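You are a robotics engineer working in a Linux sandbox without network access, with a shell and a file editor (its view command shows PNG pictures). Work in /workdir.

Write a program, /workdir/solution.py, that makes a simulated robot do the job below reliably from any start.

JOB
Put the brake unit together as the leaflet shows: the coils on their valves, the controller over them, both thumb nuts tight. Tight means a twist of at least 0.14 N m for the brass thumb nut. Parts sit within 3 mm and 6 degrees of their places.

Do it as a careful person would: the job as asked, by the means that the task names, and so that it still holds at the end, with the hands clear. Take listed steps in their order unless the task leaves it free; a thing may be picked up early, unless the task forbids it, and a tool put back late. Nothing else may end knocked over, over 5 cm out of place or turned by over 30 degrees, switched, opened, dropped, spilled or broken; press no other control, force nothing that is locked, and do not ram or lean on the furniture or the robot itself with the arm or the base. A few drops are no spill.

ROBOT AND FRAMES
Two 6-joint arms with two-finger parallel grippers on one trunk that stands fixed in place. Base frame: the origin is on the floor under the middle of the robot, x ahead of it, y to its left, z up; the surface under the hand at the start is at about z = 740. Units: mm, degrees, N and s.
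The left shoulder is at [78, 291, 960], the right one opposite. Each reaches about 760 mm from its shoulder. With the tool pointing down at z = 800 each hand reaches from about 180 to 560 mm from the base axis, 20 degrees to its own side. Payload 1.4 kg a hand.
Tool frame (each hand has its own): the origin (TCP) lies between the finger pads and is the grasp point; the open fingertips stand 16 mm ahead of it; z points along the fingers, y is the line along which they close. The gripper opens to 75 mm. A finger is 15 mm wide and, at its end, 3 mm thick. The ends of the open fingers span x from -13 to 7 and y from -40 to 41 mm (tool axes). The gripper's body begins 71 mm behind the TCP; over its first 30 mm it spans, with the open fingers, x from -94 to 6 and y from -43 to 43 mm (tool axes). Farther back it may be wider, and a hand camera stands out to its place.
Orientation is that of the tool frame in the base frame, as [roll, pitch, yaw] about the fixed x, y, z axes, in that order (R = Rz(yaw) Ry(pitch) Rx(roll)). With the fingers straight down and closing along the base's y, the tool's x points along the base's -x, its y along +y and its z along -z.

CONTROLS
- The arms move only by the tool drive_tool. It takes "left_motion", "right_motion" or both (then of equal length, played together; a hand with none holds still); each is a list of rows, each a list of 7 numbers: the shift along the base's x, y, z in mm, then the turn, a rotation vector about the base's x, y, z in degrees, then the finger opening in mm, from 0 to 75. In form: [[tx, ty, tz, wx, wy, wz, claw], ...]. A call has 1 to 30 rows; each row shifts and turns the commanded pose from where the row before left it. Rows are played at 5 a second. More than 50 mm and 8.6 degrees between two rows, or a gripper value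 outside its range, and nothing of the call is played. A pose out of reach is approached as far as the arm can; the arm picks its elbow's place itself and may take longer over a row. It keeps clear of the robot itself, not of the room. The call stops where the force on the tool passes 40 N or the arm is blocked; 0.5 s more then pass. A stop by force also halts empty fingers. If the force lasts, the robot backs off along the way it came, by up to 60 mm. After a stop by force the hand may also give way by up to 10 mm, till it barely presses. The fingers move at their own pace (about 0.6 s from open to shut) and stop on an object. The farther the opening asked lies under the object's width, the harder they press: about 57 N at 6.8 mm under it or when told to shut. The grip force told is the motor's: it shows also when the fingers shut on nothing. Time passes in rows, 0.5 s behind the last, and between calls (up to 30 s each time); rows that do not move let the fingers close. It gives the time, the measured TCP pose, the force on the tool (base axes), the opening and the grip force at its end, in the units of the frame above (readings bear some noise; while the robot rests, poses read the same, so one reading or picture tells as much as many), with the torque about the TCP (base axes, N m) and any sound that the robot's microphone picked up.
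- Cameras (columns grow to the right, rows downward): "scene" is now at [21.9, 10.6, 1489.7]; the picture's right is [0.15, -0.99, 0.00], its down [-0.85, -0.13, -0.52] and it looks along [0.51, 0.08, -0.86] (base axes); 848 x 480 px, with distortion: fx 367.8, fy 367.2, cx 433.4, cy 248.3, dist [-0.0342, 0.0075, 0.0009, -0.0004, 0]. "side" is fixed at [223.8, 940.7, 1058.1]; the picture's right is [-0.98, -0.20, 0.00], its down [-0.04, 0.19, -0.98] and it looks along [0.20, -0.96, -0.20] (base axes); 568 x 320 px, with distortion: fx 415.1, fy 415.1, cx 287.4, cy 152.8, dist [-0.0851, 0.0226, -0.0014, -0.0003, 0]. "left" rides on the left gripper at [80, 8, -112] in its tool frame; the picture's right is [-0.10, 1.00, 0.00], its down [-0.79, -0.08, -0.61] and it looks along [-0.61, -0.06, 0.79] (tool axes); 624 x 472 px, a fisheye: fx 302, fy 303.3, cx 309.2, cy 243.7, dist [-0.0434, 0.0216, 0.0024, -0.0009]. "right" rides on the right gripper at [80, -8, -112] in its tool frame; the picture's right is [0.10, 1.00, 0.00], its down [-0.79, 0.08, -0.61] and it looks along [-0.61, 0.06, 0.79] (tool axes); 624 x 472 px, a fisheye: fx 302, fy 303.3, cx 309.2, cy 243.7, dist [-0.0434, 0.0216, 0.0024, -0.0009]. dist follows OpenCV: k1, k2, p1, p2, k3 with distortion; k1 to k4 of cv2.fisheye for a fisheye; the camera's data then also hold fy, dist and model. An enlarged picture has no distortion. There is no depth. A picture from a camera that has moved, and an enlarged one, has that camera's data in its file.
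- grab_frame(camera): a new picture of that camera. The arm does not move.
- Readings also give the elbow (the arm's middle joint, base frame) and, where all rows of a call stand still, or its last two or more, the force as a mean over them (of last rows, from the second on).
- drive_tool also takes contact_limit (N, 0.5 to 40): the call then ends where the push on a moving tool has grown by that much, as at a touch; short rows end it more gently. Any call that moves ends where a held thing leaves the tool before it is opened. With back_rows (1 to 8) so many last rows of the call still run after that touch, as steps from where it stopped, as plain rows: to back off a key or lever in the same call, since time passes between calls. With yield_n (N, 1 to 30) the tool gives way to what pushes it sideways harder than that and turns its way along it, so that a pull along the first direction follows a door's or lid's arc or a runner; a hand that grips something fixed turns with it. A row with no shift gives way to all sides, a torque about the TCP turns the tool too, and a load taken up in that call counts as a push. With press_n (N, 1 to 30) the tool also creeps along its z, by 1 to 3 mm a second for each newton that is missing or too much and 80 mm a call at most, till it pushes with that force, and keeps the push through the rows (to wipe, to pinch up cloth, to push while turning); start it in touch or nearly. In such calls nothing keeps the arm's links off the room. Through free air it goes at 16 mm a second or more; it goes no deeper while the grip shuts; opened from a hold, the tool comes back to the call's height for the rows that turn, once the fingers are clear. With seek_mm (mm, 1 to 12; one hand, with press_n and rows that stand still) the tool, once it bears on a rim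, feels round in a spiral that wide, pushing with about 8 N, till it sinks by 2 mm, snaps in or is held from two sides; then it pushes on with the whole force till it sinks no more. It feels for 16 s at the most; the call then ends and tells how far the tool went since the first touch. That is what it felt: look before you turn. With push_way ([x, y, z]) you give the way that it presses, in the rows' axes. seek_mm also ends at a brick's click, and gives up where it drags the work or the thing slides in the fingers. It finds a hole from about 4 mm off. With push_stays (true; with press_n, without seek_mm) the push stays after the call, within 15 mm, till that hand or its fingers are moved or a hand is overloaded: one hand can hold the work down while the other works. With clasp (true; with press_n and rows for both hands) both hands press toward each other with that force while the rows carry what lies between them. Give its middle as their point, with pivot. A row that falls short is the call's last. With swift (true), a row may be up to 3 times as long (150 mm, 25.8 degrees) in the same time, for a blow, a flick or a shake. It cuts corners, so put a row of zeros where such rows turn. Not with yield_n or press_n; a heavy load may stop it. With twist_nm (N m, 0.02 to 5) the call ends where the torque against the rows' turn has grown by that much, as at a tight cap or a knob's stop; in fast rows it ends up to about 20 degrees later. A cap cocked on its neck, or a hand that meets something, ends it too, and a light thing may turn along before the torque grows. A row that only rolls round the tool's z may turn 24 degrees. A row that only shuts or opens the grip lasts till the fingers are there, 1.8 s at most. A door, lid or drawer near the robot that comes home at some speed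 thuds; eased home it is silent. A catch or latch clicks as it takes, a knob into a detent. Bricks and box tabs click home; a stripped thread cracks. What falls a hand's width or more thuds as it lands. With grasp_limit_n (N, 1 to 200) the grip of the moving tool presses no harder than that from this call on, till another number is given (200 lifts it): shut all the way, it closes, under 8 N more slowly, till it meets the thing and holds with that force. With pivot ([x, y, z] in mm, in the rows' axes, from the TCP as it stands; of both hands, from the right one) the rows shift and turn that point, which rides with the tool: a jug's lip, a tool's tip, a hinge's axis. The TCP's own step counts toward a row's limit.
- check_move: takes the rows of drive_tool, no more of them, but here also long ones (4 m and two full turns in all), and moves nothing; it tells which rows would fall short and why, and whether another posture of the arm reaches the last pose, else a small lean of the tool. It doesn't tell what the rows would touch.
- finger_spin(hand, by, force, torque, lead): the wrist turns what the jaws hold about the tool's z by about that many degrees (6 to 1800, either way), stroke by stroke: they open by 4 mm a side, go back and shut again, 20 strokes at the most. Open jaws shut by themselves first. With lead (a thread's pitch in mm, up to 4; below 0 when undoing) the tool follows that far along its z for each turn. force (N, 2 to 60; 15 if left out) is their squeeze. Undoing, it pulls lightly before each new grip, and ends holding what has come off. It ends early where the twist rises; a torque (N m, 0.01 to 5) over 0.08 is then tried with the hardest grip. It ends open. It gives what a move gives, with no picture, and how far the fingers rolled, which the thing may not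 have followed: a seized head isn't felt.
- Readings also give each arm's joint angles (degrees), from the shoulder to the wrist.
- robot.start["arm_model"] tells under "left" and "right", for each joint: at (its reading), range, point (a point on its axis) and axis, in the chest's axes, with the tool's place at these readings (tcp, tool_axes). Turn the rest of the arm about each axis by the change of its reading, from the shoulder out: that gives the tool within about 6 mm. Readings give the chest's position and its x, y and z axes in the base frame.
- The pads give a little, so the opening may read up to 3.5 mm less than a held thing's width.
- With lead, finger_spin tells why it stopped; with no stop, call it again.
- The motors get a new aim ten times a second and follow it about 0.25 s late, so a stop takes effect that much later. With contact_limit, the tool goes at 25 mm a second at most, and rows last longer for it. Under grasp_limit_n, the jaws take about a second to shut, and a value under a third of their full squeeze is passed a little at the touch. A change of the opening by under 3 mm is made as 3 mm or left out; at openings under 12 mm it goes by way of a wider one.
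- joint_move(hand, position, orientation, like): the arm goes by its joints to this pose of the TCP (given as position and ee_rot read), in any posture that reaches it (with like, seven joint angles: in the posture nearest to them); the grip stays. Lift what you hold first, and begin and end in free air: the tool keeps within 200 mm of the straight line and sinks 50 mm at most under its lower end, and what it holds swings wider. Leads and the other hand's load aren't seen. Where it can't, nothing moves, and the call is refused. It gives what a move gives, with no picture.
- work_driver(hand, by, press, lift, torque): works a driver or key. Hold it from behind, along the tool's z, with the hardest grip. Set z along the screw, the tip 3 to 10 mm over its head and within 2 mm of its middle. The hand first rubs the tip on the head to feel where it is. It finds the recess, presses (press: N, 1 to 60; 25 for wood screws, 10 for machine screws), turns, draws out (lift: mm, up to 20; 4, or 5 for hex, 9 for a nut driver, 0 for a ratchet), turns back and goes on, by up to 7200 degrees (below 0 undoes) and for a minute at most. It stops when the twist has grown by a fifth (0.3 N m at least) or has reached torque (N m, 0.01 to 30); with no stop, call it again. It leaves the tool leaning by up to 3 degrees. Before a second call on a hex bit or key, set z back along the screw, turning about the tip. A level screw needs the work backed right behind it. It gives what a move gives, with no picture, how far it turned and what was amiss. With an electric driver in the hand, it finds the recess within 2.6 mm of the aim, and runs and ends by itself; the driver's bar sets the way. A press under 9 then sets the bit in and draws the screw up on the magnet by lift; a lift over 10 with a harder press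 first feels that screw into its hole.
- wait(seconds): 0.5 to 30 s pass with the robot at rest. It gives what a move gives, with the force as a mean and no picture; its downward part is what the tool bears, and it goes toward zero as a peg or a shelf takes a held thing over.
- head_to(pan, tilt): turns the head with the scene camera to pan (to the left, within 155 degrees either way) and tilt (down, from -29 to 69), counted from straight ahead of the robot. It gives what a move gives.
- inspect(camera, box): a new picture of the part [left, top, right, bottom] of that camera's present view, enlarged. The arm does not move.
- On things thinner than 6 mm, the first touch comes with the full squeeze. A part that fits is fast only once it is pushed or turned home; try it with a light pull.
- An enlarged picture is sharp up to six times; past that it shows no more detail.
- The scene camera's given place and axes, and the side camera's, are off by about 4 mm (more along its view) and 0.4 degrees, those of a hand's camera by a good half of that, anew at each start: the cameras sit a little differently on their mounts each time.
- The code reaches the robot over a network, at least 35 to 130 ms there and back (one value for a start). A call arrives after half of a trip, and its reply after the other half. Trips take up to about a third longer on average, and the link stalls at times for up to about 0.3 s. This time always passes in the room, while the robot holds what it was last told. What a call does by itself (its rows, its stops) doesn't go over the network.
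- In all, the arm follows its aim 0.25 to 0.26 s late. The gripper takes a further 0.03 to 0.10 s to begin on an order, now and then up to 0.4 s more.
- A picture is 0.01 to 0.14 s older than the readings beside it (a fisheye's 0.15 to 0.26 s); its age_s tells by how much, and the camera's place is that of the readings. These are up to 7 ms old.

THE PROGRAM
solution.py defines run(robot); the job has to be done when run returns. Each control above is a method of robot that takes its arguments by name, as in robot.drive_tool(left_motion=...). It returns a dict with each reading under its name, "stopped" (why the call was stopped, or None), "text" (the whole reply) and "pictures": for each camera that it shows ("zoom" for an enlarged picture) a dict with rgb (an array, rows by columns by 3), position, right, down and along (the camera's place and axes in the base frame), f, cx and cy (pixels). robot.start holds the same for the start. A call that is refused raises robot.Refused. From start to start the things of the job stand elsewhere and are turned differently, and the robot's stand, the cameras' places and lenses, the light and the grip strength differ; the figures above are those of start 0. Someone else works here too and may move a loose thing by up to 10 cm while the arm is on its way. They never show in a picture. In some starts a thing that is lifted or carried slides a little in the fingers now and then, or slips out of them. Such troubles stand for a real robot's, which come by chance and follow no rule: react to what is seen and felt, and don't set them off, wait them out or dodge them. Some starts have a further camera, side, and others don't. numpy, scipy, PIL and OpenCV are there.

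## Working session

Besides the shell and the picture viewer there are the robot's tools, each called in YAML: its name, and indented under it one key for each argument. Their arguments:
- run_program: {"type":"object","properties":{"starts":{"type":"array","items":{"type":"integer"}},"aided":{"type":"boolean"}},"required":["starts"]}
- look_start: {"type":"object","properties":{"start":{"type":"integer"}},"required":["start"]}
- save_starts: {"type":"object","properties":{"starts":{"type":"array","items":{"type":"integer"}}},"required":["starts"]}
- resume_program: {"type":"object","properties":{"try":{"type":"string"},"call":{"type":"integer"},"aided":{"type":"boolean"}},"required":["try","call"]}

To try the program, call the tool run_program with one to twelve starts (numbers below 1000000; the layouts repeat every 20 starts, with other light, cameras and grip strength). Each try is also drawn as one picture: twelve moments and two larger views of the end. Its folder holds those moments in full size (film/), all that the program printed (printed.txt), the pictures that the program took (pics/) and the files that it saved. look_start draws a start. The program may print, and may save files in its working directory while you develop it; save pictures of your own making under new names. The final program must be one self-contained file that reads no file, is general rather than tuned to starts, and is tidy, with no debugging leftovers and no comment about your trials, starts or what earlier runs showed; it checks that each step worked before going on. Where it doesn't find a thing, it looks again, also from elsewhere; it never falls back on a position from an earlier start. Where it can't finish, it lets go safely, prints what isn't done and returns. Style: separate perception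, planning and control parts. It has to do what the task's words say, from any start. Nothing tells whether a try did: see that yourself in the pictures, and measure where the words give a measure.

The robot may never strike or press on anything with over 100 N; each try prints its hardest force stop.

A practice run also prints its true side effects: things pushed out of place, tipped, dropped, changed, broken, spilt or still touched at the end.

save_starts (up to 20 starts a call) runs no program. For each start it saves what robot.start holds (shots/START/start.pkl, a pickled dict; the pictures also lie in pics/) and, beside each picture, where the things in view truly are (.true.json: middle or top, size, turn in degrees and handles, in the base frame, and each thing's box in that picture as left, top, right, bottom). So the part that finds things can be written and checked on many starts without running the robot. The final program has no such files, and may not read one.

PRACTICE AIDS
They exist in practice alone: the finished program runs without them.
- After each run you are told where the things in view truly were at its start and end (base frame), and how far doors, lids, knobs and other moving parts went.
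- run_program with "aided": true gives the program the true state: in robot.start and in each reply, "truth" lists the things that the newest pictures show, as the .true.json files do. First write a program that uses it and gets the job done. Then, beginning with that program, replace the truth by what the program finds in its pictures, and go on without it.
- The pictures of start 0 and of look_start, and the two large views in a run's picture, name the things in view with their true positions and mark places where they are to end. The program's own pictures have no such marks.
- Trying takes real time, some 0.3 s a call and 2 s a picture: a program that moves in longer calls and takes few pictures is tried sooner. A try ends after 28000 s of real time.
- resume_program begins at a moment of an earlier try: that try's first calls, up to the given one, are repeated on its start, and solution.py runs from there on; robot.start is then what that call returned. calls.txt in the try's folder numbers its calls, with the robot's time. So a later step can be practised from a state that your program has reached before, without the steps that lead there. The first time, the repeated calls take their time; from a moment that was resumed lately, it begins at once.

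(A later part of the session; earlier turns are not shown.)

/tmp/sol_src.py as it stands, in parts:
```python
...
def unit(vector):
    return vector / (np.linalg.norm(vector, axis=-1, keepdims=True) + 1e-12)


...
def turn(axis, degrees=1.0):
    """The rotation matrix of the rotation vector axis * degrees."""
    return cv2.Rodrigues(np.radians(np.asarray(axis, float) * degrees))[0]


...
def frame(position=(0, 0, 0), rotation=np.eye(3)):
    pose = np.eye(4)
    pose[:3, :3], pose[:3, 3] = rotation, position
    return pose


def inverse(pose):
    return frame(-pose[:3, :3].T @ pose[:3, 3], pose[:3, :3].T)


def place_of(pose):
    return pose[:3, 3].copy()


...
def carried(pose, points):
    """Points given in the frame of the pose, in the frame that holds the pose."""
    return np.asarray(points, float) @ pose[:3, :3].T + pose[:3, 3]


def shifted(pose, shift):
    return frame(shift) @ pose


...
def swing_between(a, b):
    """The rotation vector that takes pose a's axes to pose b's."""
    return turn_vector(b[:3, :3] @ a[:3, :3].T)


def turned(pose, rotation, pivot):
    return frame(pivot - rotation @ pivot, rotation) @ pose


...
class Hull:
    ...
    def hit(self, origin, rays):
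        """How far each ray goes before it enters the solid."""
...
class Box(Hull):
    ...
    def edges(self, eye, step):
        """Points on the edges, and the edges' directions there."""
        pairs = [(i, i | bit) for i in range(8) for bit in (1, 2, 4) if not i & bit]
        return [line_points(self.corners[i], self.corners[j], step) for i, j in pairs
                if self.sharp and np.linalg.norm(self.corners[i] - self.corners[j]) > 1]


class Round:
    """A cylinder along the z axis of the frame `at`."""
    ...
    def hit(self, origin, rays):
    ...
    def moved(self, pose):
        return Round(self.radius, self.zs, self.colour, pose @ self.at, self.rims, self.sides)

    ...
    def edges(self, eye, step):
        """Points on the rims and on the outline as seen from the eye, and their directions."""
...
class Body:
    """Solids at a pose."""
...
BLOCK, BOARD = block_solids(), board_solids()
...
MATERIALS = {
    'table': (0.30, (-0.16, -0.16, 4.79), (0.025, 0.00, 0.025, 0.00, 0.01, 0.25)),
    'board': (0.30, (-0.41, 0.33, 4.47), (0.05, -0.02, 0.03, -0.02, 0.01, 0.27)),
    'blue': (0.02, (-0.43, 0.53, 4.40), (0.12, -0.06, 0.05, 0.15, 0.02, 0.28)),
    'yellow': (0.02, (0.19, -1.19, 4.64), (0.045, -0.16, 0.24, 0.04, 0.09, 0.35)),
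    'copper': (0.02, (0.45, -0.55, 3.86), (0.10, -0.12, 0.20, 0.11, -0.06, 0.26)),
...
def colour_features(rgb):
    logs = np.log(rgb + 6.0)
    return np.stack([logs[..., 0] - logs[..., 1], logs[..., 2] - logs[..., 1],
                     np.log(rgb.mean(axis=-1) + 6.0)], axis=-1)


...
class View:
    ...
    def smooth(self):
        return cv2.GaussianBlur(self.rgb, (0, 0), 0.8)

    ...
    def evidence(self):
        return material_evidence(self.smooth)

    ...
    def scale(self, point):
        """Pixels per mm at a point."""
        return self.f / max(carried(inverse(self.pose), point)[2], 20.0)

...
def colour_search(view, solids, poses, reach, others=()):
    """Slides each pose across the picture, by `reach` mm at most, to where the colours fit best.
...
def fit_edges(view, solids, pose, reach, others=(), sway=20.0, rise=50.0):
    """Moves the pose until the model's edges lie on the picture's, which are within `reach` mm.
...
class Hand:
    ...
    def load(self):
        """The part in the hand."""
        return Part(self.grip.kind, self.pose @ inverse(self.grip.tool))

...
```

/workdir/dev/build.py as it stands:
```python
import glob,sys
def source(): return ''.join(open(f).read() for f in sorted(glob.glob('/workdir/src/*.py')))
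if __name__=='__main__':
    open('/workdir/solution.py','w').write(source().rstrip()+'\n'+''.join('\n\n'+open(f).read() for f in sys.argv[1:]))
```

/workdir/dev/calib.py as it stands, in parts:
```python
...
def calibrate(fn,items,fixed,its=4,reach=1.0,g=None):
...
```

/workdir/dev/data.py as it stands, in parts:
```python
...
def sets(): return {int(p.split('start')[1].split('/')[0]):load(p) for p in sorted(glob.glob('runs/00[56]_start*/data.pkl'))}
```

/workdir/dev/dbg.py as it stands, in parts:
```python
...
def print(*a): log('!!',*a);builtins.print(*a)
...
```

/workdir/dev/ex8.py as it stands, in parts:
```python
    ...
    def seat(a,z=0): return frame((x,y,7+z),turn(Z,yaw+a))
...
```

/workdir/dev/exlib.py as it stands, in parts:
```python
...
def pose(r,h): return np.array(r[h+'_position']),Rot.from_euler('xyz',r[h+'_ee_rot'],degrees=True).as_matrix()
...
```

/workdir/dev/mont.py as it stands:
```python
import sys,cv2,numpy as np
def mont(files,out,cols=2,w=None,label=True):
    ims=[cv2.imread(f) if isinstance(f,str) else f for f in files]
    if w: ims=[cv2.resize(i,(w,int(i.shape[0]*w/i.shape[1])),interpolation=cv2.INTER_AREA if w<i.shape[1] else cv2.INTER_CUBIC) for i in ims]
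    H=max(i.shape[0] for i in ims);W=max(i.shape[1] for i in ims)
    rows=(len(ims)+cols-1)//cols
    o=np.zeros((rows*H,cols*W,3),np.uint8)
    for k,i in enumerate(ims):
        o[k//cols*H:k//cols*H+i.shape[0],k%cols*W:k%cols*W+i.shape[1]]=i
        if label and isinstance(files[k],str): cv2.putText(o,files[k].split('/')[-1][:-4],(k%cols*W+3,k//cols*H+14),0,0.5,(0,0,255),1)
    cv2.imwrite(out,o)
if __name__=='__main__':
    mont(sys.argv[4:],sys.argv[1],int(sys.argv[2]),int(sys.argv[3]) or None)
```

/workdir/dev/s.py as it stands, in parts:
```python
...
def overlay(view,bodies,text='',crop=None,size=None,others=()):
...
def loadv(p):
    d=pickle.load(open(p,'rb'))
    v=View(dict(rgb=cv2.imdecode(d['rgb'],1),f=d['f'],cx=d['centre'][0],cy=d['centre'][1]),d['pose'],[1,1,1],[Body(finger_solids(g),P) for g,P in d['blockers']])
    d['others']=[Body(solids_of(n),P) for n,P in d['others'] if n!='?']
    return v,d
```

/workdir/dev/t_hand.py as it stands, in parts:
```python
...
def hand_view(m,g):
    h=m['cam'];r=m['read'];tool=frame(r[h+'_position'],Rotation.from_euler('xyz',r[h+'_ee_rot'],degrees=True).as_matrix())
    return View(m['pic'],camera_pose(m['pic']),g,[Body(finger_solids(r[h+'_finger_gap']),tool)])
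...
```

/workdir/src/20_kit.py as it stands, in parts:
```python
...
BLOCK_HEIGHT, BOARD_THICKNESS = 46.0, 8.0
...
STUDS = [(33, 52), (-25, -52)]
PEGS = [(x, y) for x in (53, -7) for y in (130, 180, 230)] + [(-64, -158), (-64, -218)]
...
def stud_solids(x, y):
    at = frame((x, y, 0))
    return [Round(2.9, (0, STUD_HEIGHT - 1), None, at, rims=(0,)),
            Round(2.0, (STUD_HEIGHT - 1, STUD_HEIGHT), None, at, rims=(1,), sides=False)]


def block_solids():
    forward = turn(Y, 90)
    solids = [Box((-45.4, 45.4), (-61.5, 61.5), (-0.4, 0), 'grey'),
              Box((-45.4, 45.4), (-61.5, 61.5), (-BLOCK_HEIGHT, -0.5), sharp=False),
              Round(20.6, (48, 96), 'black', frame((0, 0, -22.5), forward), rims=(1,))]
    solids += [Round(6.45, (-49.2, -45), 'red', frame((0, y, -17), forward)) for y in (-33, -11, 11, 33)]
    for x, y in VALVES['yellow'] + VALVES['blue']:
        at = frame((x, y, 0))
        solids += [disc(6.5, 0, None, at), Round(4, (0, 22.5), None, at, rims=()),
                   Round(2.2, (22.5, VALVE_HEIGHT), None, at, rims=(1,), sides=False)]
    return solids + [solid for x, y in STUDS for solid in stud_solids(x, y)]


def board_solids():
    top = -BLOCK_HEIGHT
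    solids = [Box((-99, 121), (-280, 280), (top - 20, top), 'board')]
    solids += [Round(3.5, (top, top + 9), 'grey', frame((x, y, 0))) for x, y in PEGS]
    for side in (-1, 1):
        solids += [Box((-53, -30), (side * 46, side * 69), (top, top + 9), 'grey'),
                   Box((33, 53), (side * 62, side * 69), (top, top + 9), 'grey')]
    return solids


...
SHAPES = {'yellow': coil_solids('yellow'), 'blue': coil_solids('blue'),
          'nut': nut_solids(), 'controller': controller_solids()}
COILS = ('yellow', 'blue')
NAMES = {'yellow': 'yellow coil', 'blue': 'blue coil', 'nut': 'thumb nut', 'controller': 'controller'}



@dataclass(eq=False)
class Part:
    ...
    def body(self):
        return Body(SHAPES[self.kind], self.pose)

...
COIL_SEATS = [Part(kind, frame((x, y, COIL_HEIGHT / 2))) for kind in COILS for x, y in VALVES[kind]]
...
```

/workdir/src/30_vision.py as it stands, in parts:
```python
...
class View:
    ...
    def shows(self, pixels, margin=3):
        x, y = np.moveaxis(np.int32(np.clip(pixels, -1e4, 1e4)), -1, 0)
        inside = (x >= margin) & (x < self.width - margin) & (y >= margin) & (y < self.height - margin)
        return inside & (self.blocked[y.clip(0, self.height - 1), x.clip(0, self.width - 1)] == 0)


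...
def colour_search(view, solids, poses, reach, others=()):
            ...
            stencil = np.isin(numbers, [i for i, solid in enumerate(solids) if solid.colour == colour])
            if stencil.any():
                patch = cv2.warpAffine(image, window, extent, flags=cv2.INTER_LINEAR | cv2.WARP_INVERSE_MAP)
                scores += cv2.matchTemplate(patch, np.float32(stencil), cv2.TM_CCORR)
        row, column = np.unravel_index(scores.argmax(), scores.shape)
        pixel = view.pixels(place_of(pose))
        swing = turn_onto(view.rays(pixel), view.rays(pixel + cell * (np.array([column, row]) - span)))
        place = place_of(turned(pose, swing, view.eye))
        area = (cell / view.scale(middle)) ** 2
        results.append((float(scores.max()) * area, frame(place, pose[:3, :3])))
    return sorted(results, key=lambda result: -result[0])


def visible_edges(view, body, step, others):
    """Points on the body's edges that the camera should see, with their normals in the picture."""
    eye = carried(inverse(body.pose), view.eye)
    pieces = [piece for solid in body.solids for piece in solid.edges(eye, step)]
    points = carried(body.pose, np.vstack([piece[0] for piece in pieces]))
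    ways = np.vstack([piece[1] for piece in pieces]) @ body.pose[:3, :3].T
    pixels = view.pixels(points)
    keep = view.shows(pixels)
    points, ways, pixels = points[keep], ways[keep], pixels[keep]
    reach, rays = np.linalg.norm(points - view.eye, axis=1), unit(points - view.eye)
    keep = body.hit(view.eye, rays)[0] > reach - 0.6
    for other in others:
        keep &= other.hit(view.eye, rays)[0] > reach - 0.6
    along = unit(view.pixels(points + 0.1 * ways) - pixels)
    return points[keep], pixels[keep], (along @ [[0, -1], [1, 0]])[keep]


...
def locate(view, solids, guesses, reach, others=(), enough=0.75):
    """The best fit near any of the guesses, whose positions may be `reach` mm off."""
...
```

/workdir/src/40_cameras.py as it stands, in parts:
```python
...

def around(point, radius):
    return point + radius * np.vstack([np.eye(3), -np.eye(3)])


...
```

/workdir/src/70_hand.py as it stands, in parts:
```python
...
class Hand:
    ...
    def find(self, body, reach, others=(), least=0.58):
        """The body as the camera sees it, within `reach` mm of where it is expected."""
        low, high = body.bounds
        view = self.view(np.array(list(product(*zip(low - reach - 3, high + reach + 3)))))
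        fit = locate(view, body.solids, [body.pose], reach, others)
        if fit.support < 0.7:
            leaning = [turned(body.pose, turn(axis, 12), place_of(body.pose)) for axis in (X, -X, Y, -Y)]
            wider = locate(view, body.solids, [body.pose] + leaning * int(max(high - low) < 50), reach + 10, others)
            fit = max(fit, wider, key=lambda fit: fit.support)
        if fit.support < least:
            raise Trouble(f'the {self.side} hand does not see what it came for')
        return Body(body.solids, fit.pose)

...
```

View /workdir/view/a.png

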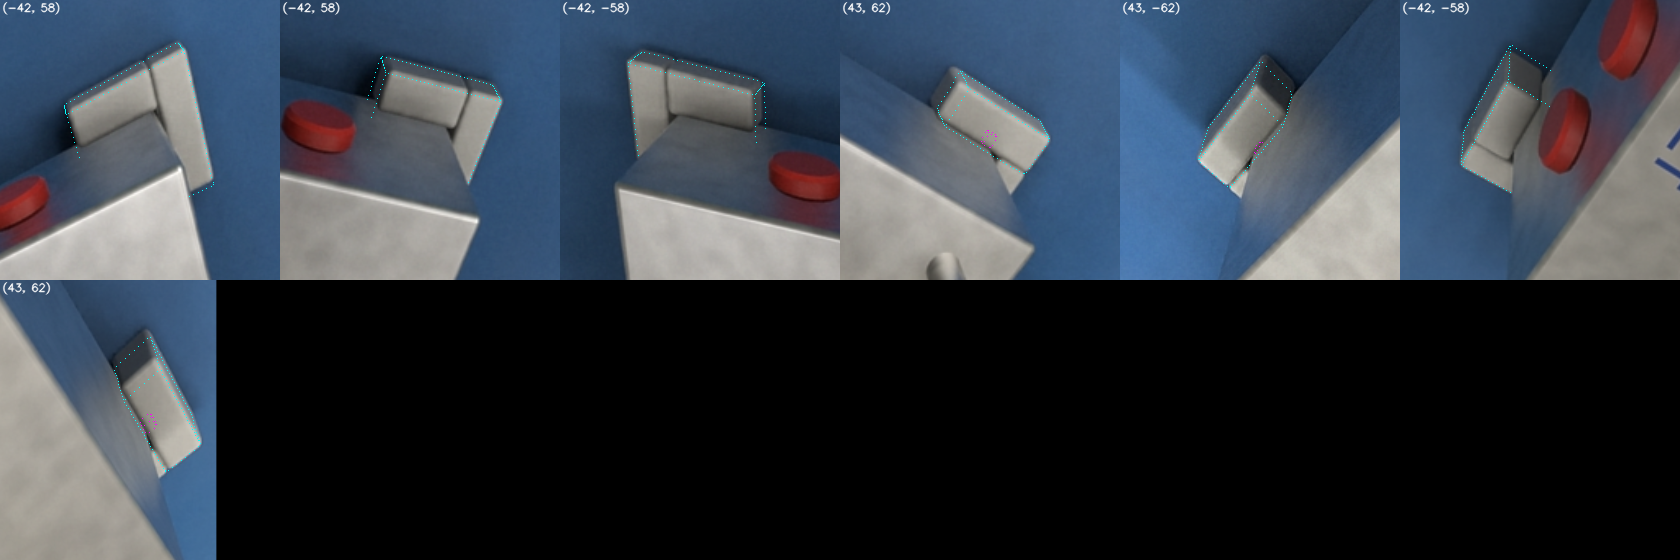

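```bash
cd /workdir && cat > dev/t_cradle.py <<'EOF'
from s import *; from data import sets; from t_hand import hand_view; from calib import calibrate
S=sets();F=[f for f in pickle.load(open('dev/fits.pkl','rb')) if f['k']=='block' and f['support']>0.68]
items=[[hand_view(S[f['s']]['meta'][f['i']],f['g']),f['pose']] for f in F]
print(len(items))
def fn(g):
    s=list(BLOCK)
    top=g.get('top',-37.);bot=g.get('bot',-46.)
    for a,b in product((-1,1),(-1,1)):
        s+=[Box((a*g.get('x0',30.),a*g.get('x1',53.)),(b*g.get('y1',62.5),b*g.get('y2',69.)),(bot,top),'grey'),
            Box((a*g.get('x2',46.5),a*g.get('x1',53.)),(b*g.get('y0',46.),b*62.),(bot,top),'grey')]
    return s
g=calibrate(fn,items,[],6)
for it in items:
    f=fit_edges(it[0],fn(g),it[1],1);f0=fit_edges(it[0],BLOCK,it[1],1)
    print('%.2f %.2f doubt %.2f %.2f'%(f.support,f0.support,f.doubt,f0.doubt),place_of(inverse(f0.pose)@f.pose),swing_between(f0.pose,f.pose))
EOF
python3 dev/t_cradle.py
```

```text
46
support 0.843 {'top': -37.31, 'bot': -45.45, 'x0': 30.64, 'x1': 53.37, 'y1': 62.68, 'y2': 69.27, 'x2': 46.65, 'y0': 46.67}
0.86 0.88 doubt 0.12 0.15 [-0.03  0.01  0.07] [0.04 0.06 0.02]
0.86 0.88 doubt 0.11 0.12 [-0.04  0.    0.04] [ 0.01  0.07 -0.  ]
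0.80 0.81 doubt 0.12 0.16 [-0.07  0.07  0.15] [0.04 0.05 0.03]
0.85 0.85 doubt 0.10 0.12 [-0.01 -0.    0.02] [0.02 0.01 0.02]
0.84 0.84 doubt 0.13 0.13 [-0.01 -0.04  0.02] [0.02 0.03 0.  ]
0.82 0.82 doubt 0.10 0.13 [ 0.01 -0.   -0.01] [ 0.01 -0.02  0.03]
0.87 0.87 doubt 0.11 0.11 [-0. -0. -0.] [-0.01 -0.    0.  ]
0.82 0.82 doubt 0.11 0.10 [ 0.   -0.01 -0.01] [-0.01  0.   -0.  ]
0.84 0.85 doubt 0.12 0.14 [-0.08 -0.06  0.19] [-0.09  0.13 -0.06]
0.88 0.88 doubt 0.10 0.12 [-0.02  0.    0.02] [ 0.01  0.03 -0.01]
0.84 0.86 doubt 0.12 0.15 [-0.02 -0.04  0.09] [-0.07  0.05  0.02]
0.85 0.87 doubt 0.11 0.14 [-0.03  0.03  0.09] [0.09 0.03 0.03]
0.88 0.89 doubt 0.10 0.12 [-0. -0.  0.] [-0.01 -0.01 -0.  ]
0.82 0.85 doubt 0.12 0.12 [ 0.14 -0.25 -0.33] [-0.13 -0.03 -0.09]
0.83 0.85 doubt 0.11 0.15 [-0.02 -0.    0.02] [0.04 0.03 0.01]
0.89 0.90 doubt 0.11 0.12 [ 0.  0. -0.] [ 0.01 -0.   -0.  ]
0.86 0.87 doubt 0.11 0.14 [-0.02 -0.12  0.1 ] [-0.06  0.03  0.02]
0.86 0.88 doubt 0.11 0.13 [ 0.01 -0.01 -0.02] [-0.   -0.02  0.02]
0.86 0.86 doubt 0.10 0.11 [-0.01  0.    0.01] [ 0.01  0.01 -0.  ]
0.78 0.80 doubt 0.12 0.12 [ 0.13 -0.19 -0.21] [-0.11 -0.02 -0.07]
0.83 0.82 doubt 0.11 0.14 [ 0.06  0.07 -0.06] [ 0.02 -0.02  0.02]
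0.86 0.85 doubt 0.10 0.11 [ 0.    0.01 -0.01] [0.02 0.   0.  ]
0.82 0.82 doubt 0.14 0.14 [-0.02 -0.12  0.05] [0.01 0.01 0.  ]
0.87 0.87 doubt 0.11 0.13 [-0.04  0.01  0.11] [0.06 0.11 0.01]
0.88 0.89 doubt 0.10 0.12 [-0.02  0.    0.02] [ 0.01  0.04 -0.01]
0.82 0.83 doubt 0.12 0.15 [ 0.03 -0.02 -0.06] [-0.02 -0.02 -0.01]
0.82 0.83 doubt 0.09 0.12 [-0.01 -0.01  0.01] [0.01 0.01 0.01]
0.84 0.84 doubt 0.12 0.13 [ 0.1   0.05 -0.07] [ 0.06 -0.03  0.03]
0.91 0.90 doubt 0.12 0.12 [ 0.  0. -0.] [ 0. -0. -0.]
0.82 0.84 doubt 0.12 0.15 [-0.06  0.05  0.19] [0.12 0.17 0.03]
0.87 0.88 doubt 0.11 0.13 [-0.01  0.    0.01] [ 0.02  0.02 -0.  ]
0.80 0.83 doubt 0.12 0.14 [ 0.15 -0.21 -0.45] [-0.22 -0.04 -0.1 ]
0.83 0.83 doubt 0.10 0.13 [-0.03 -0.05  0.06] [0.   0.03 0.01]
0.83 0.82 doubt 0.12 0.12 [-0.01 -0.01  0.01] [-0.02  0.   -0.01]
0.82 0.82 doubt 0.12 0.12 [-0.   -0.    0.01] [-0.    0.01 -0.  ]
0.85 0.86 doubt 0.11 0.13 [-0.04  0.02  0.1 ] [0.07 0.1  0.02]
0.86 0.87 doubt 0.10 0.11 [-0.03  0.    0.03] [ 0.01  0.06 -0.  ]
0.80 0.81 doubt 0.12 0.15 [-0. -0. -0.] [-0.01  0.03 -0.01]
0.86 0.87 doubt 0.10 0.13 [ 0.02  0.03 -0.02] [ 0.03 -0.01  0.02]
0.83 0.84 doubt 0.12 0.15 [-0.01 -0.12  0.05] [0.   0.   0.03]
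0.83 0.85 doubt 0.12 0.16 [ 0.    0.   -0.01] [ 0.   -0.02  0.03]
0.86 0.87 doubt 0.12 0.14 [-0.04  0.02  0.03] [0.02 0.02 0.02]
0.80 0.82 doubt 0.13 0.14 [ 0.12 -0.32 -0.31] [-0.18  0.03 -0.09]
0.85 0.85 doubt 0.11 0.14 [-0.04 -0.01  0.05] [ 0.01  0.06 -0.01]
0.90 0.91 doubt 0.09 0.11 [-0.02  0.    0.02] [0.02 0.02 0.  ]
0.84 0.85 doubt 0.12 0.14 [-0.    0.04 -0.02] [0.09 0.06 0.01]
```

```bash
cd /workdir && ls runs/018_start60/pics | wc -l; ls runs/018_start60/pics | head -8; awk '{print $2,$3}' runs/018_start60/calls.txt | head -3; head -5 runs/018_start60/calls.txt | cut -c1-200; grep -nE '^(==|!!|mount)|NOT OK|TWISTS' runs/018_start60/log.txt | cut -c1-150; grep -E '#[0-9]+ ' runs/018_start60/log.txt | awk '{s+=$NF; n++} END {print n, s}'
```

```text
704
000_left.json
000_left.png
000_right.json
000_right.png
000_scene.json
000_scene.png
000_side.json
000_side.png
3.6 s
3.7 s
5.5 s
1 3.6 s drive_tool
2 3.7 s grab_frame
3 5.5 s drive_tool
4 5.5 s inspect
5 7.3 s drive_tool
4:mount left [-2.3 -0.5  5.7]
8:mount right [-1.3 -0.9  0.9]
10:== SURVEY 1 c31 21s (real 30) filled [] lacking [0, 0, 0, 0] block [498.1  53.7 795. ] c[ 596 -108  780]/0 n[ 325 -131  748]/1 y[384 203 752]/0 n[ 
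11:== PLAN 1s cost 0.2 yellow left tilt 24 w 22 [553.8 379.3 752.1] 1 -> [518.1  53.8 806. ] 0 SEAT
55:== SURVEY 2 c78 12s (real 70) filled [0] lacking [0, 0, 0, 0] block [498.1  53.7 795. ] c[ 596 -108  780]/0 n[ 325 -131  748]/1 n[ 433 -215  755]/1
56:== PLAN 1s cost 0.3 yellow left tilt 24 w 22 [384.5 203.9 752. ] 0 -> [518.2  23.8 806. ] 0 SEAT
92:== SURVEY 3 c118 11s (real 106) filled [0, 1] lacking [0, 0, 0, 0] block [498.1  53.7 795. ] c[ 596 -108  780]/0 n[ 325 -131  748]/1 n[ 433 -215  7
93:== PLAN 0s cost 3.1 yellow left tilt 36 w 22 [652.9 171.8 752.1] 1 -> [518.   83.8 806. ] 0 SEAT
132:== SURVEY 4 c160 11s (real 144) filled [0, 1, 2] lacking [0, 0, 0, 0] block [498.1  53.7 795. ] c[ 596 -108  780]/0 n[ 325 -131  748]/1 n[ 433 -21
133:== PLAN 0s cost 0.0 blue left tilt 12 w 22 [452.2 302.2 759.1] 1 -> [478.1  53.6 806. ] 0 SEAT
169:== SURVEY 5 c198 10s (real 180) filled [0, 1, 2, 3] lacking [0, 0, 0, 0] block [498.1  53.7 795. ] c[ 596 -108  780]/0 n[ 325 -131  748]/1 n[ 433 
170:== PLAN 0s cost 0.2 blue right tilt 24 w 22 [369.5 146.8 752.1] 0 -> [478.2  23.6 806. ] 0 SEAT
215:== SURVEY 6 c242 9s (real 224) filled [0, 1, 2, 3, 4] lacking [0, 0, 0, 0] block [498.1  53.7 795. ] c[ 596 -108  780]/0 n[ 325 -131  748]/1 n[ 43
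216:== PLAN 0s cost 0.1 blue left tilt 12 w 22 [512.5 248.5 759.1] 1 -> [478.   83.6 806. ] 0 SEAT
255:== SURVEY 7 c281 9s (real 261) filled [0, 1, 2, 3, 4, 5] lacking [0, 0, 0, 0] block [498.1  53.7 795. ] c[ 596 -108  780]/0 n[ 325 -131  748]/1 n[
256:== PLAN 0s cost 9.9 controller right tilt 36 w 24 [ 596.2 -108.7  780.6] 0 -> [498.1  53.7 827. ] 0 SEAT
275:!! Trying again: the right hand does not see what it came for.
293:== SURVEY 8 c321 10s (real 305) filled [0, 1, 2, 3, 4, 5] lacking [0, 0, 0, 0] block [498.1  53.7 795. ] c[293  18 773]/1 n[ 325 -131  748]/1 n[ 4
294:== PLAN 0s cost 1.4 controller left tilt 30 w 24 [293.8  18.4 773.6] 1 -> [498.1  53.7 827. ] 0 SEAT
340:== SURVEY 9 c364 8s (real 343) filled [0, 1, 2, 3, 4, 5, 6] lacking [0, 0, 0, 0] block [498.1  53.7 795. ] n[ 325 -131  748]/1 n[ 433 -215  755]/1
341:== PLAN 1s cost 3.1 nut left tilt 24 w 25 [ 325.5 -132.   748. ] 1 -> [530.9 105.8 834. ] 0 SEAT
376:== SURVEY 10 c399 6s (real 380) filled [0, 1, 2, 3, 4, 5, 6, 7] lacking [0, 0, 0, 0] block [498.1  53.7 795. ] n[ 433 -215  755]/1
377:== PLAN 0s cost 4.9 nut left tilt 24 w 25 [530.9 105.8 834. ] 0 angle 120
530:     TWISTS [ 3  5  7  0 -4  0  3  3  3  4  5  2  2  6  4  3  7  3  5  5  6  6 -1  4]
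557:     TWISTS [-1  5  2  6 15  5  2  0  3  1  1  5  3 -1  3  4 -2  4  1  1 -2 -3 11  0]
592:     TWISTS [ 0 -1 -1  5  9  5  5  7  5  7  2  9  9  5 10  6  4 12 13  3  8 11 22 23]
606:     TWISTS [ 4  1  4 24 33]
611:== SURVEY 11 c612 7s (real 623) filled [0, 1, 2, 3, 4, 5, 6, 7] lacking [0, 0, 0, 0] block [498.1  53.7 795. ] n[ 433 -215  755]/1
612:== PLAN 1s cost 4.0 nut right tilt 24 w 25 [ 433.3 -216.   755. ] 1 -> [473.3   1.6 834. ] 0 SEAT
652:== SURVEY 12 c649 5s (real 657) filled [0, 1, 2, 3, 4, 5, 6, 7, 8] lacking [0, 0, 0, 0] block [498.1  53.7 795. ]
653:== PLAN 0s cost 5.1 nut right tilt 24 w 25 [473.3   1.6 834. ] 0 angle 100
836:     TWISTS [ 3  4  2  5  7  7  9 13  5  5  1  6  4  2  2  5  5  4 -1  6]
859:     TWISTS [ 1  2  0  1 -5 -4 -2 -7  0  1  4 -4  3  8  3  1  3  1  4  0]
886:     TWISTS [ -1   1   3   0  -4  -5  -4 -12  -1  -2  -1  -3   1   3   2   0   0  -1   6  -5]
902:     TWISTS [ 4  2  6  2 13 19 13 15 26]
907:== SURVEY 13 c876 7s (real 971) filled [0, 1, 2, 3, 4, 5, 6, 7, 8] lacking [0, 0, 0, 0] block [498.1  53.7 795. ]
908:!! The brake unit is assembled, and both nuts are tight.
909:== END real 971
214 65.4
```

```bash
cd /workdir && python3 - <<'EOF'
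import re
def sub(path,a,b,n=1):
    s=open(path).read();assert s.count(a)>=1,(path,a);open(path,'w').write(s.replace(a,b,n))
sub('src/20_kit.py','''    return solids + [solid for x, y in STUDS for solid in stud_solids(x, y)]
''','''    return solids + [solid for x, y in STUDS for solid in stud_solids(x, y)] + cradle_solids()
''')
sub('src/20_kit.py','''def block_solids():
''','''def cradle_solids():
    """The corner pieces that hold the block, and the board close by."""
    solids = [Box((-68, 68), (-84, 84), (-BLOCK_HEIGHT - 1, -BLOCK_HEIGHT), 'board', sharp=False)]
    for x, y in product((-1, 1), repeat=2):
        solids += [Box((x * 30.6, x * 53.4), (y * 62.7, y * 69.3), (-45.5, -37.3), 'grey'),
                   Box((x * 46.6, x * 53.4), (y * 46.6, y * 62.0), (-45.5, -37.3), 'grey')]
    return solids


def block_solids():
''')
sub('src/20_kit.py','''    solids = [Box((-99, 121), (-280, 280), (top - 20, top), 'board')]
    solids += [Round(3.5, (top, top + 9), 'grey', frame((x, y, 0))) for x, y in PEGS]
    for side in (-1, 1):
        solids += [Box((-53, -30), (side * 46, side * 69), (top, top + 9), 'grey'),
                   Box((33, 53), (side * 62, side * 69), (top, top + 9), 'grey')]
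    return solids
''','''    pegs = [Round(3.5, (top, top + 9), 'grey', frame((x, y, 0))) for x, y in PEGS]
    return [Box((-99, 121), (-280, 280), (top - 20, top), 'board')] + pegs
''')
sub('src/20_kit.py',"""'controller': 'controller'}



@""","""'controller': 'controller'}


@""")
sub('src/30_vision.py','''def visible_edges(view, body, step, others):
    """Points on the body's edges that the camera should see, with their normals in the picture."""
    eye = carried(inverse(body.pose), view.eye)
    pieces = [piece for solid in body.solids for piece in solid.edges(eye, step)]
    points = carried(body.pose, np.vstack([piece[0] for piece in pieces]))
    ways = np.vstack([piece[1] for piece in pieces]) @ body.pose[:3, :3].T
    pixels = view.pixels(points)
    keep = view.shows(pixels)
    points, ways, pixels = points[keep], ways[keep], pixels[keep]
    reach, rays = np.linalg.norm(points - view.eye, axis=1), unit(points - view.eye)
    keep = body.hit(view.eye, rays)[0] > reach - 0.6
    for other in others:
        keep &= other.hit(view.eye, rays)[0] > reach - 0.6
    along = unit(view.pixels(points + 0.1 * ways) - pixels)
    return points[keep], pixels[keep], (along @ [[0, -1], [1, 0]])[keep]
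''','''def open_edges(eye, body, step, others):
    """Points on the body's edges that nothing hides from the eye, and the edges' directions there."""
    pieces = [piece for solid in body.solids for piece in solid.edges(carried(inverse(body.pose), eye), step)]
    points = carried(body.pose, np.vstack([piece[0] for piece in pieces]))
    ways = np.vstack([piece[1] for piece in pieces]) @ body.pose[:3, :3].T
    for cover in (*others, body):
        keep = cover.hit(eye, unit(points - eye))[0] > np.linalg.norm(points - eye, axis=1) - 0.6
        points, ways = points[keep], ways[keep]
    return points, ways


def visible_edges(view, body, step, others):
    """Points on the body's edges that the picture should show, their pixels, and their normals there."""
    points, ways = open_edges(view.eye, body, step, others)
    pixels = view.pixels(points)
    along, keep = unit(view.pixels(points + 0.1 * ways) - pixels), view.shows(pixels)
    return points[keep], pixels[keep], (along @ [[0, -1], [1, 0]])[keep]
''')
sub('src/40_cameras.py','''def around(point, radius):
    return point + radius * np.vstack([np.eye(3), -np.eye(3)])
''','''def around(points, radius):
    return np.vstack([points + radius * way for way in (X, -X, Y, -Y, Z, -Z)])
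''')
sub('src/70_hand.py','''        view = self.view(np.array(list(product(*zip(low - reach - 3, high + reach + 3)))))
''','''        points, _ = open_edges(place_of(self.pose @ self.mount), body, 4, others)
        view = self.view(around(points if len(points) else place_of(body.pose), reach + 7))
''')
EOF
cat > dev/t_block.py <<'EOF'
from s import *
import sys
for p in sys.argv[1:]:
    v,d=loadv(p)
    sol=BLOCK+[s.moved(seat.pose) for seat in COIL_SEATS[:d['ncoils']] for s in SHAPES[seat.kind]]
    for name,so in (('as is',sol),('no top colour',[Box((-45.4, 45.4), (-61.5, 61.5), (-0.4, 0))]+sol[1:]),('sharp',[Box((-45.4, 45.4), (-61.5, 61.5), (-46, 0))]+sol[2:])):
        t=time.time();f=locate(v,so,d['guesses'],d['reach'],d['others'])
        print(p[-8:],name,'%.2f %.2f %.1fs'%(f.support,f.doubt,time.time()-t),place_of(f.pose)-place_of(d['guesses'][0]),swing_between(d['guesses'][0],f.pose))
EOF
python3 dev/t_block.py runs/018_start60/v077.pkl runs/018_start60/v078.pkl
```

```text
v077.pkl as is 0.46 1.71 4.1s [-4.09 27.3   0.79] [-4.22 -3.41  4.42]
v077.pkl no top colour 0.49 1.40 4.0s [-7.86  2.22 39.29] [7.05 3.86 3.27]
v077.pkl sharp 0.44 1.36 4.3s [-7.95  2.63 38.04] [6.55 4.2  3.54]
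v078.pkl as is 0.47 2.13 4.2s [ -9.62  37.1  -17.24] [-7.88 -1.68  7.31]
v078.pkl no top colour 0.43 1.56 4.3s [-6.89  2.54 34.79] [ 2.75 -0.8   0.83]
v078.pkl sharp 0.52 1.12 4.2s [-4.86  6.91 30.62] [ 5.7  -3.22 -0.04]
```

```bash
cd /workdir && cat > /tmp/a.py <<'EOF'
import sys; sys.path.insert(0,'/workdir/dev')
from s import *
v,d=loadv('runs/018_start60/v077.pkl')
sol=BLOCK+[s.moved(seat.pose) for seat in COIL_SEATS[:d['ncoils']] for s in SHAPES[seat.kind]]
so=[Box((-45.4, 45.4), (-61.5, 61.5), (-0.4, 0))]+sol[1:]
g=d['guesses'][0]
ims=[]
def show(P,t):
    im=overlay(v,[Body(so,P)],t,others=d['others'])[170:350,290:530]
    ims.append(cv2.resize(im,None,fx=2.3,fy=2.3,interpolation=cv2.INTER_CUBIC))
show(g,'guess')
sight=unit(place_of(g)-v.eye)
G=[shifted(turned(g,turn(Z,sp),place_of(g)),sight*dp) for sp in(0,-4,4) for dp in np.linspace(-28,28,5)]
R=colour_search(v,so,G,28,d['others'])
for sc,P in R[:6]:
    f=fit_edges(v,so,P,5,d['others']);print(int(sc),place_of(P)-place_of(g),'%.2f'%f.support,place_of(f.pose)-place_of(g),swing_between(g,f.pose))
show(R[0][1],'');f=locate(v,so,[g],28,d['others']);show(f.pose,'')
print(v.eye-place_of(g),v.scale(place_of(g)))
cv2.imwrite('view/a.png',np.hstack(ims))
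EOF
python3 /tmp/a.py; sed -n 256,276p runs/018_start60/log.txt | cut -c1-200
```

```text
8208 [-13.48  -3.58  36.66] 0.45 [-10.44  -4.16  40.9 ] [-1.29  1.49  2.16]
7751 [-11.54   7.12  27.32] 0.49 [-7.87  2.22 39.3 ] [7.05 3.94 3.3 ]
6863 [-10.84  -1.45  38.72] 0.45 [-10.7   -4.38  39.54] [-2.79  1.84  2.5 ]
6829 [-8.98 11.28 31.79] 0.26 [-8.77 10.2  32.09] [-2.43  0.85  2.51]
6629 [-5.77 18.16 18.14] 0.38 [-4.94 17.73 16.22] [-3.66 -4.92  1.74]
6488 [ 0.61 31.29 11.6 ] 0.35 [-0.6  29.26 10.8 ] [-5.58 -3.67 -1.46]
[   3.1  -144.56  164.77] 1.0708480928014235
== PLAN 0s cost 9.9 controller right tilt 36 w 24 [ 596.2 -108.7  780.6] 0 -> [498.1  53.7 827. ] 0 SEAT
    r travel<take c282 t282 [ 578.6 -104.1  850.7] lag [ 0.3  1.8 -0.2] [0.3 0.  0.3] F [-6.4 -5.4 -1.1] M [ 4. -1.  6.] gap 41.6 0.0 
  #72 controller r28 sup 0.89 col 1.6 doubt 0.27 d [ 1.3 14.1  8.5] rot [ 0.7 -4.1 -1.1] 0.5s
    r correct<reach c284 t285 [587.1 -89.6 823.4] lag [-0.9  0.5 -0.6] [-0.2  0.4  0.3] F [ 0.5  0.2 -0.1] M [0. 5. 3.] gap 41.6 0.0 
  #73 controller r6 sup 0.86 col 1.7 doubt 0.14 d [-2.6  2.5  0.3] rot [ 0.2 -0.1  0.1] 0.3s
    r correct<reach c286 t286 [585.9 -86.8 807.6] lag [-0.6 -0.5 -0.1] [-0.3  0.5  0.1] F [2.2 1.  0.3] M [-2.  3.  0.] gap 41.6 0.1 
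  #74 controller r6 sup 0.93 col 1.7 doubt 0.14 d [-1.5 -0.1  0.2] rot [0. 0. 0.] 0.3s
    r correct<reach c288 t288 [585.6 -86.6 807.1] lag [ 0.9 -1.2 -0.3] [-0.6 -0.1 -0.1] F [6.1 1.9 1.4] M [-2.  7.  3.] gap 41.6 0.4 
    r correct<reach c289 t289 [585.2 -85.7 808. ] lag [ 1.6 -0.7  0.4] [-0.5 -0.4 -0.3] F [-3.9 -3.6  0. ] M [-1. -2.  4.] gap 41.6 0.1 
    r close<take c290 t290 [584.7 -86.2 808. ] lag [ 1.1 -1.2  0.4] [-0.5 -0.2 -0.1] F [3.9 2.4 0. ] M [-19.  -3.   6.] gap 23.8 57.2 
    r withdraw<take c291 t291 [581.3 -85.1 824.5] lag [-2.3 -0.1 -5.1] [-0.2  1.   0.1] F [ 0.5  0.2 -4.9] M [-3.  2.  1.] gap 23.8 56.8 
    r withdraw<take c292 t293 [582.5 -85.  875.3] lag [-1.1  0.  -2.3] [-0.   0.7  0.2] F [-7.6 -4.5 -2.7] M [-2. -5.  2.] gap 23.8 57.2 
  #75 controller r5 sup 0.93 col 2.3 doubt 0.14 d [-0.3  0.5 -0.5] rot [ 0.2  0.5 -0.1] 0.3s
     held at [ 3.3  0.2 21. ] axis [-34.1   0.2 -46.1]
    r travel<arrive c294 t298 [492.7  37.  914.6] lag [-1.  -3.2 -2.2] [-1.1  0.2 -0.4] F [-6.3 -3.7 -3.5] M [-4. -1. -1.] gap 23.8 57.2 
  #76 controller r5 sup 0.91 col 2.4 doubt 0.12 d [ 0.1  0.4 -0.3] rot [0.1 0.  0. ] 0.2s
     held at [ 3.2  0.1 21.4] axis [-34.    0.1 -46.1]
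  #77 block r28 sup 0.47 col 0.2 doubt 1.43 d [-0.  25.9  3.6] rot [-4.3 -8.5 -0.1] 3.2s
  #78 block r38 sup 0.48 col 0.1 doubt 1.42 d [-0.1 26.   3.6] rot [-4.2 -8.5 -0.1] 3.0s
!! Trying again: the right hand does not see what it came for.
    r withdraw<let_go c297 t306 [493.7  37.7 933.8] lag [ 0.  -2.5 -5. ] [-1.   0.1 -0.5] F [-3.9 -4.  -3.7] M [ 2. -8. -4.] gap 23.8 56.6 
```

View /workdir/view/a.png

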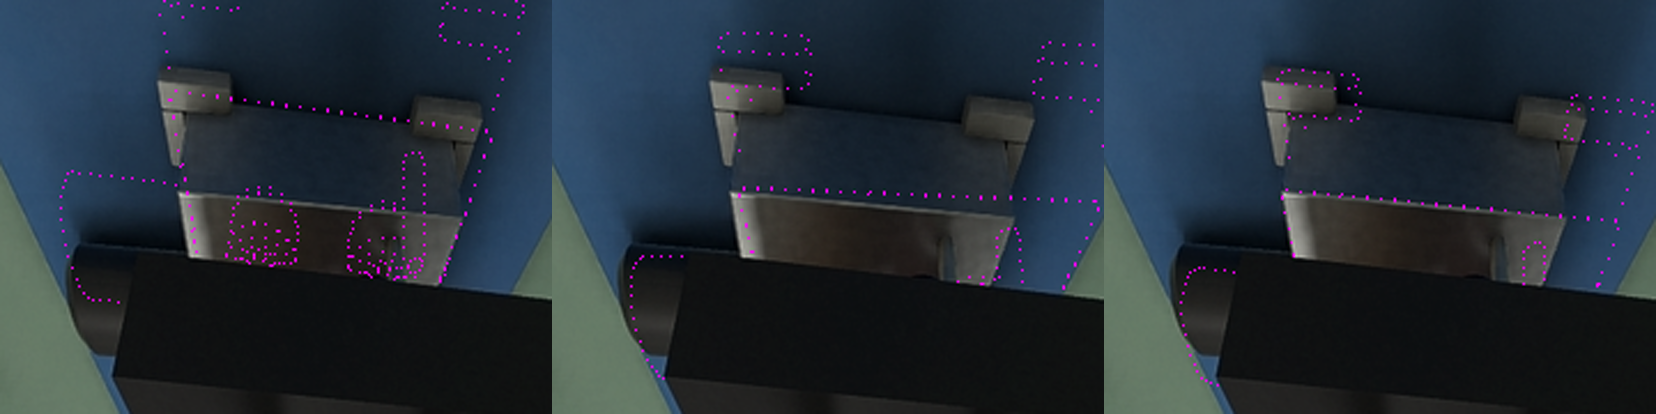

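```bash
cd /workdir && python3 - <<'EOF'
def sub(path,a,b,n=1):
    s=open(path).read();assert s.count(a)>=1,(path,a);open(path,'w').write(s.replace(a,b,n))
sub('src/30_vision.py','''        area = (cell / view.scale(middle)) ** 2
''','''        area = (cell / view.scale(place_of(pose))) ** 2
''')
EOF
cat > /tmp/a.py <<'EOF'
import sys; sys.path.insert(0,'/workdir/dev')
from s import *
v,d=loadv('runs/018_start60/v077.pkl')
v.blockers+=d['others']
sol=BLOCK+[s.moved(seat.pose) for seat in COIL_SEATS[:d['ncoils']] for s in SHAPES[seat.kind]]
top=[Box((-45.4, 45.4), (-61.5, 61.5), (-0.4, 0))]
nob=[s for s in sol if s.colour!='board']
g=d['guesses'][0]
ims=[]
for name,so in(('asis',sol),('notop',top+sol[1:]),('noboard',nob),('neither',top+nob[1:])):
    sight=unit(place_of(g)-v.eye)
    G=[shifted(turned(g,turn(Z,sp),place_of(g)),sight*dp) for sp in(0,-4,4) for dp in np.linspace(-28,28,5)]
    R=colour_search(v,so,G,42,d['others']);print(name)
    for sc,P in R[:4]:
        f=fit_edges(v,so,P,5,d['others']);print(int(sc),place_of(P)-place_of(g),'%.2f'%f.support,place_of(f.pose)-place_of(g),swing_between(g,f.pose))
    im=overlay(v,[Body(so,R[0][1])],'',others=d['others'])[170:350,290:530];ims.append(cv2.resize(im,None,fx=1.7,fy=1.7,interpolation=cv2.INTER_CUBIC))
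cv2.imwrite('view/a.png',np.hstack(ims))
EOF
python3 /tmp/a.py
```

```text
asis
9926 [ 0.61 31.29 11.6 ] 0.35 [-0.7  29.33 10.63] [-5.56 -3.83 -1.57]
9210 [-3.02 31.03 11.4 ] 0.30 [-1.63 32.44  8.34] [ 2.32 -2.72  2.45]
8866 [ 4.84 37.46 -2.51] 0.38 [ 1.75 31.23  6.12] [ 0.26 -3.11 -0.93]
7853 [-3.51 26.57 27.93] 0.29 [-0.89 27.11 24.57] [1.03 3.36 2.82]
notop
11978 [ 0.61 31.29 11.6 ] 0.32 [-0.26 29.53 10.38] [-4.68 -3.38 -1.33]
11638 [-2.73 28.85  8.93] 0.37 [-2.43 32.05 -0.74] [-5.82 -2.93  3.18]
10946 [-6.37 22.24 22.84] 0.31 [-7.44 19.8  22.58] [-1.72 -4.12  2.29]
10836 [-11.86   9.03  29.49] 0.33 [-7.46  6.71 33.9 ] [-0.72 -2.82  0.36]
noboard
-697 [ 3.73 39.35 -0.44] 0.33 [ 1.9  32.84  4.49] [-2.6  -4.07 -1.43]
-1392 [10.07 43.74  4.74] 0.37 [ 7.88 39.68  7.48] [-0.54  2.2  -2.53]
-1747 [ 0.02 32.58 13.1 ] 0.37 [ 0.61 29.05 14.08] [-4.04 -0.86 -1.13]
-1802 [ 0.35 39.13 -0.66] 0.25 [  2.07  43.5  -11.66] [-5.42 -2.19  2.51]
neither
1113 [ 7.1  39.52 -0.2 ] 0.28 [ 7.62 33.91  6.13] [-1.66  0.82  1.08]
401 [ 0.61 37.09 -2.9 ] 0.30 [ 2.93 36.48 -2.2 ] [-0.41 -3.26 -0.06]
210 [ 0.02 32.58 13.1 ] 0.34 [ 1.66 31.64 11.37] [-3.81 -1.33 -1.72]
-222 [10.07 43.74  4.74] 0.37 [ 7.88 39.68  7.48] [-0.54  2.2  -2.53]
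```

View /workdir/view/a.png

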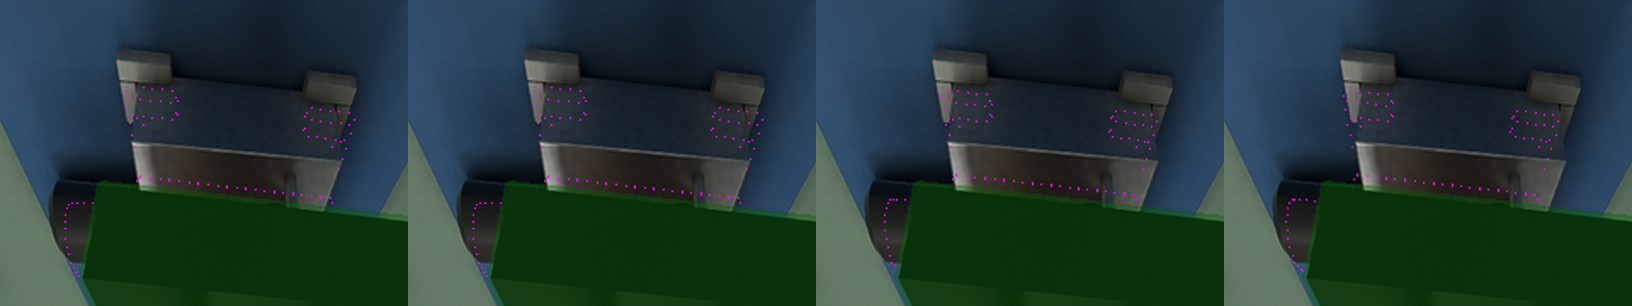

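```bash
cd /workdir && cat > /tmp/a.py <<'EOF'
import sys; sys.path.insert(0,'/workdir/dev')
from s import *
import copy
sol_src.MATERIALS['shaded']=(0.0,(0.02,-0.05,4.6),(0.04,-0.01,0.06,0.0,0.0,0.55))
v,d=loadv('runs/018_start60/v077.pkl')
for x,y in((372,208),(372,214),(485,220),(420,236),(420,260),(335,300),(420,190)): print((x,y),v.smooth[y,x],colour_features(v.smooth[y,x]),{k:round(float(e[y,x]),1) for k,e in v.evidence.items() if e[y,x]>-1})
v.blockers+=d['others']
sol=BLOCK+[s.moved(seat.pose) for seat in COIL_SEATS[:d['ncoils']] for s in SHAPES[seat.kind]]
sol=[copy.copy(s) for s in sol]
for s_ in sol:
    if s_.colour=='grey': s_.colour='shaded'
top=[Box((-45.4, 45.4), (-61.5, 61.5), (-0.4, 0))]
nob=[s for s in sol if s.colour!='board']
g=d['guesses'][0]
ims=[]
for name,so in(('asis',sol),('notop',top+sol[1:]),('noboard',nob),('neither',top+nob[1:])):
    sight=unit(place_of(g)-v.eye)
    G=[shifted(turned(g,turn(Z,sp),place_of(g)),sight*dp) for sp in(0,-4,4) for dp in np.linspace(-28,28,5)]
    R=colour_search(v,so,G,42,d['others']);print(name)
    for sc,P in R[:4]:
        f=fit_edges(v,so,P,5,d['others']);print(int(sc),place_of(P)-place_of(g),'%.2f'%f.support,place_of(f.pose)-place_of(g),swing_between(g,f.pose))
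    im=overlay(v,[Body(so,R[0][1])],'',others=d['others'])[170:350,290:530];ims.append(cv2.resize(im,None,fx=1.7,fy=1.7,interpolation=cv2.INTER_CUBIC))
cv2.imwrite('view/a.png',np.hstack(ims))
EOF
python3 /tmp/a.py
```

```text
(372, 208) [97.72 97.9  90.7 ] [-0.   -0.07  4.62] {'black': -0.3, 'grey': 2.2, 'white': 1.3, 'ring': 1.0, 'shaded': 2.2}
(372, 214) [88.73 88.22 81.68] [ 0.01 -0.07  4.52] {'black': 0.6, 'grey': 2.2, 'white': 1.1, 'ring': 0.8, 'shaded': 2.5}
(485, 220) [63.2  63.55 59.25] [-0.01 -0.06  4.22] {'black': 2.3, 'grey': 0.6, 'white': -0.5, 'shaded': 2.4}
(420, 236) [21.28 32.36 44.47] [-0.34  0.27  3.66] {'board': 1.2, 'brass side': -0.9}
(420, 260) [38.   35.93 32.23] [ 0.05 -0.09  3.72] {'black': 2.5, 'shaded': 0.7}
(335, 300) [32.91 32.29 30.17] [ 0.02 -0.06  3.63] {'black': 2.5, 'shaded': 0.6}
(420, 190) [23.12 36.23 49.21] [-0.37  0.27  3.74] {'board': 1.2}
asis
17304 [ 4.84 37.46 -2.51] 0.39 [ 1.83 30.99  6.45] [ 0.45 -3.31 -1.1 ]
17242 [ 0.61 31.29 11.6 ] 0.36 [-0.85 29.62 10.13] [-6.45 -4.38 -1.88]
16477 [-2.73 28.85  8.93] 0.37 [-2.33 31.95 -0.49] [-5.6  -2.92  3.1 ]
15495 [-2.77 36.95 -2.97] 0.39 [ 1.8  31.05  6.38] [ 0.4  -3.23 -1.03]
notop
14179 [ 0.61 31.29 11.6 ] 0.36 [-0.75 29.37 10.54] [-5.76 -3.96 -1.64]
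13709 [ 4.84 37.46 -2.51] 0.38 [ 1.79 31.11  6.3 ] [ 0.29 -3.26 -1.04]
13604 [-2.73 28.85  8.93] 0.38 [-2.63 32.14 -1.12] [-6.12 -2.89  3.38]
12398 [-10.46  25.94  27.65] 0.32 [-14.48  24.46  26.91] [-9.57 -6.03  4.39]
noboard
7293 [ 3.96 37.3  -2.69] 0.40 [ 1.93 30.92  6.52] [ 0.44 -3.43 -1.22]
6520 [ 0.61 37.09 -2.9 ] 0.30 [ 2.83 38.97 -7.55] [-0.98 -2.98  1.48]
5533 [ 7.1  39.52 -0.2 ] 0.36 [ 9.73 38.52  1.29] [-2.63 -2.19 -7.5 ]
5284 [ 3.47 30.86 11.09] 0.40 [ 1.99 31.02  6.42] [ 0.37 -3.51 -1.32]
neither
3842 [ 7.1  39.52 -0.2 ] 0.26 [ 7.44 33.62  6.27] [-0.29  0.92  0.92]
3103 [ 0.61 37.09 -2.9 ] 0.30 [ 2.82 37.61 -4.2 ] [-0.82 -2.84  0.64]
2845 [10.28 41.71  2.38] 0.33 [ 7.79 44.67 -0.31] [-1.03 -2.22 -5.05]
2421 [ 0.02 32.58 13.1 ] 0.38 [ 0.62 29.09 14.03] [-4.09 -0.87 -1.15]
```

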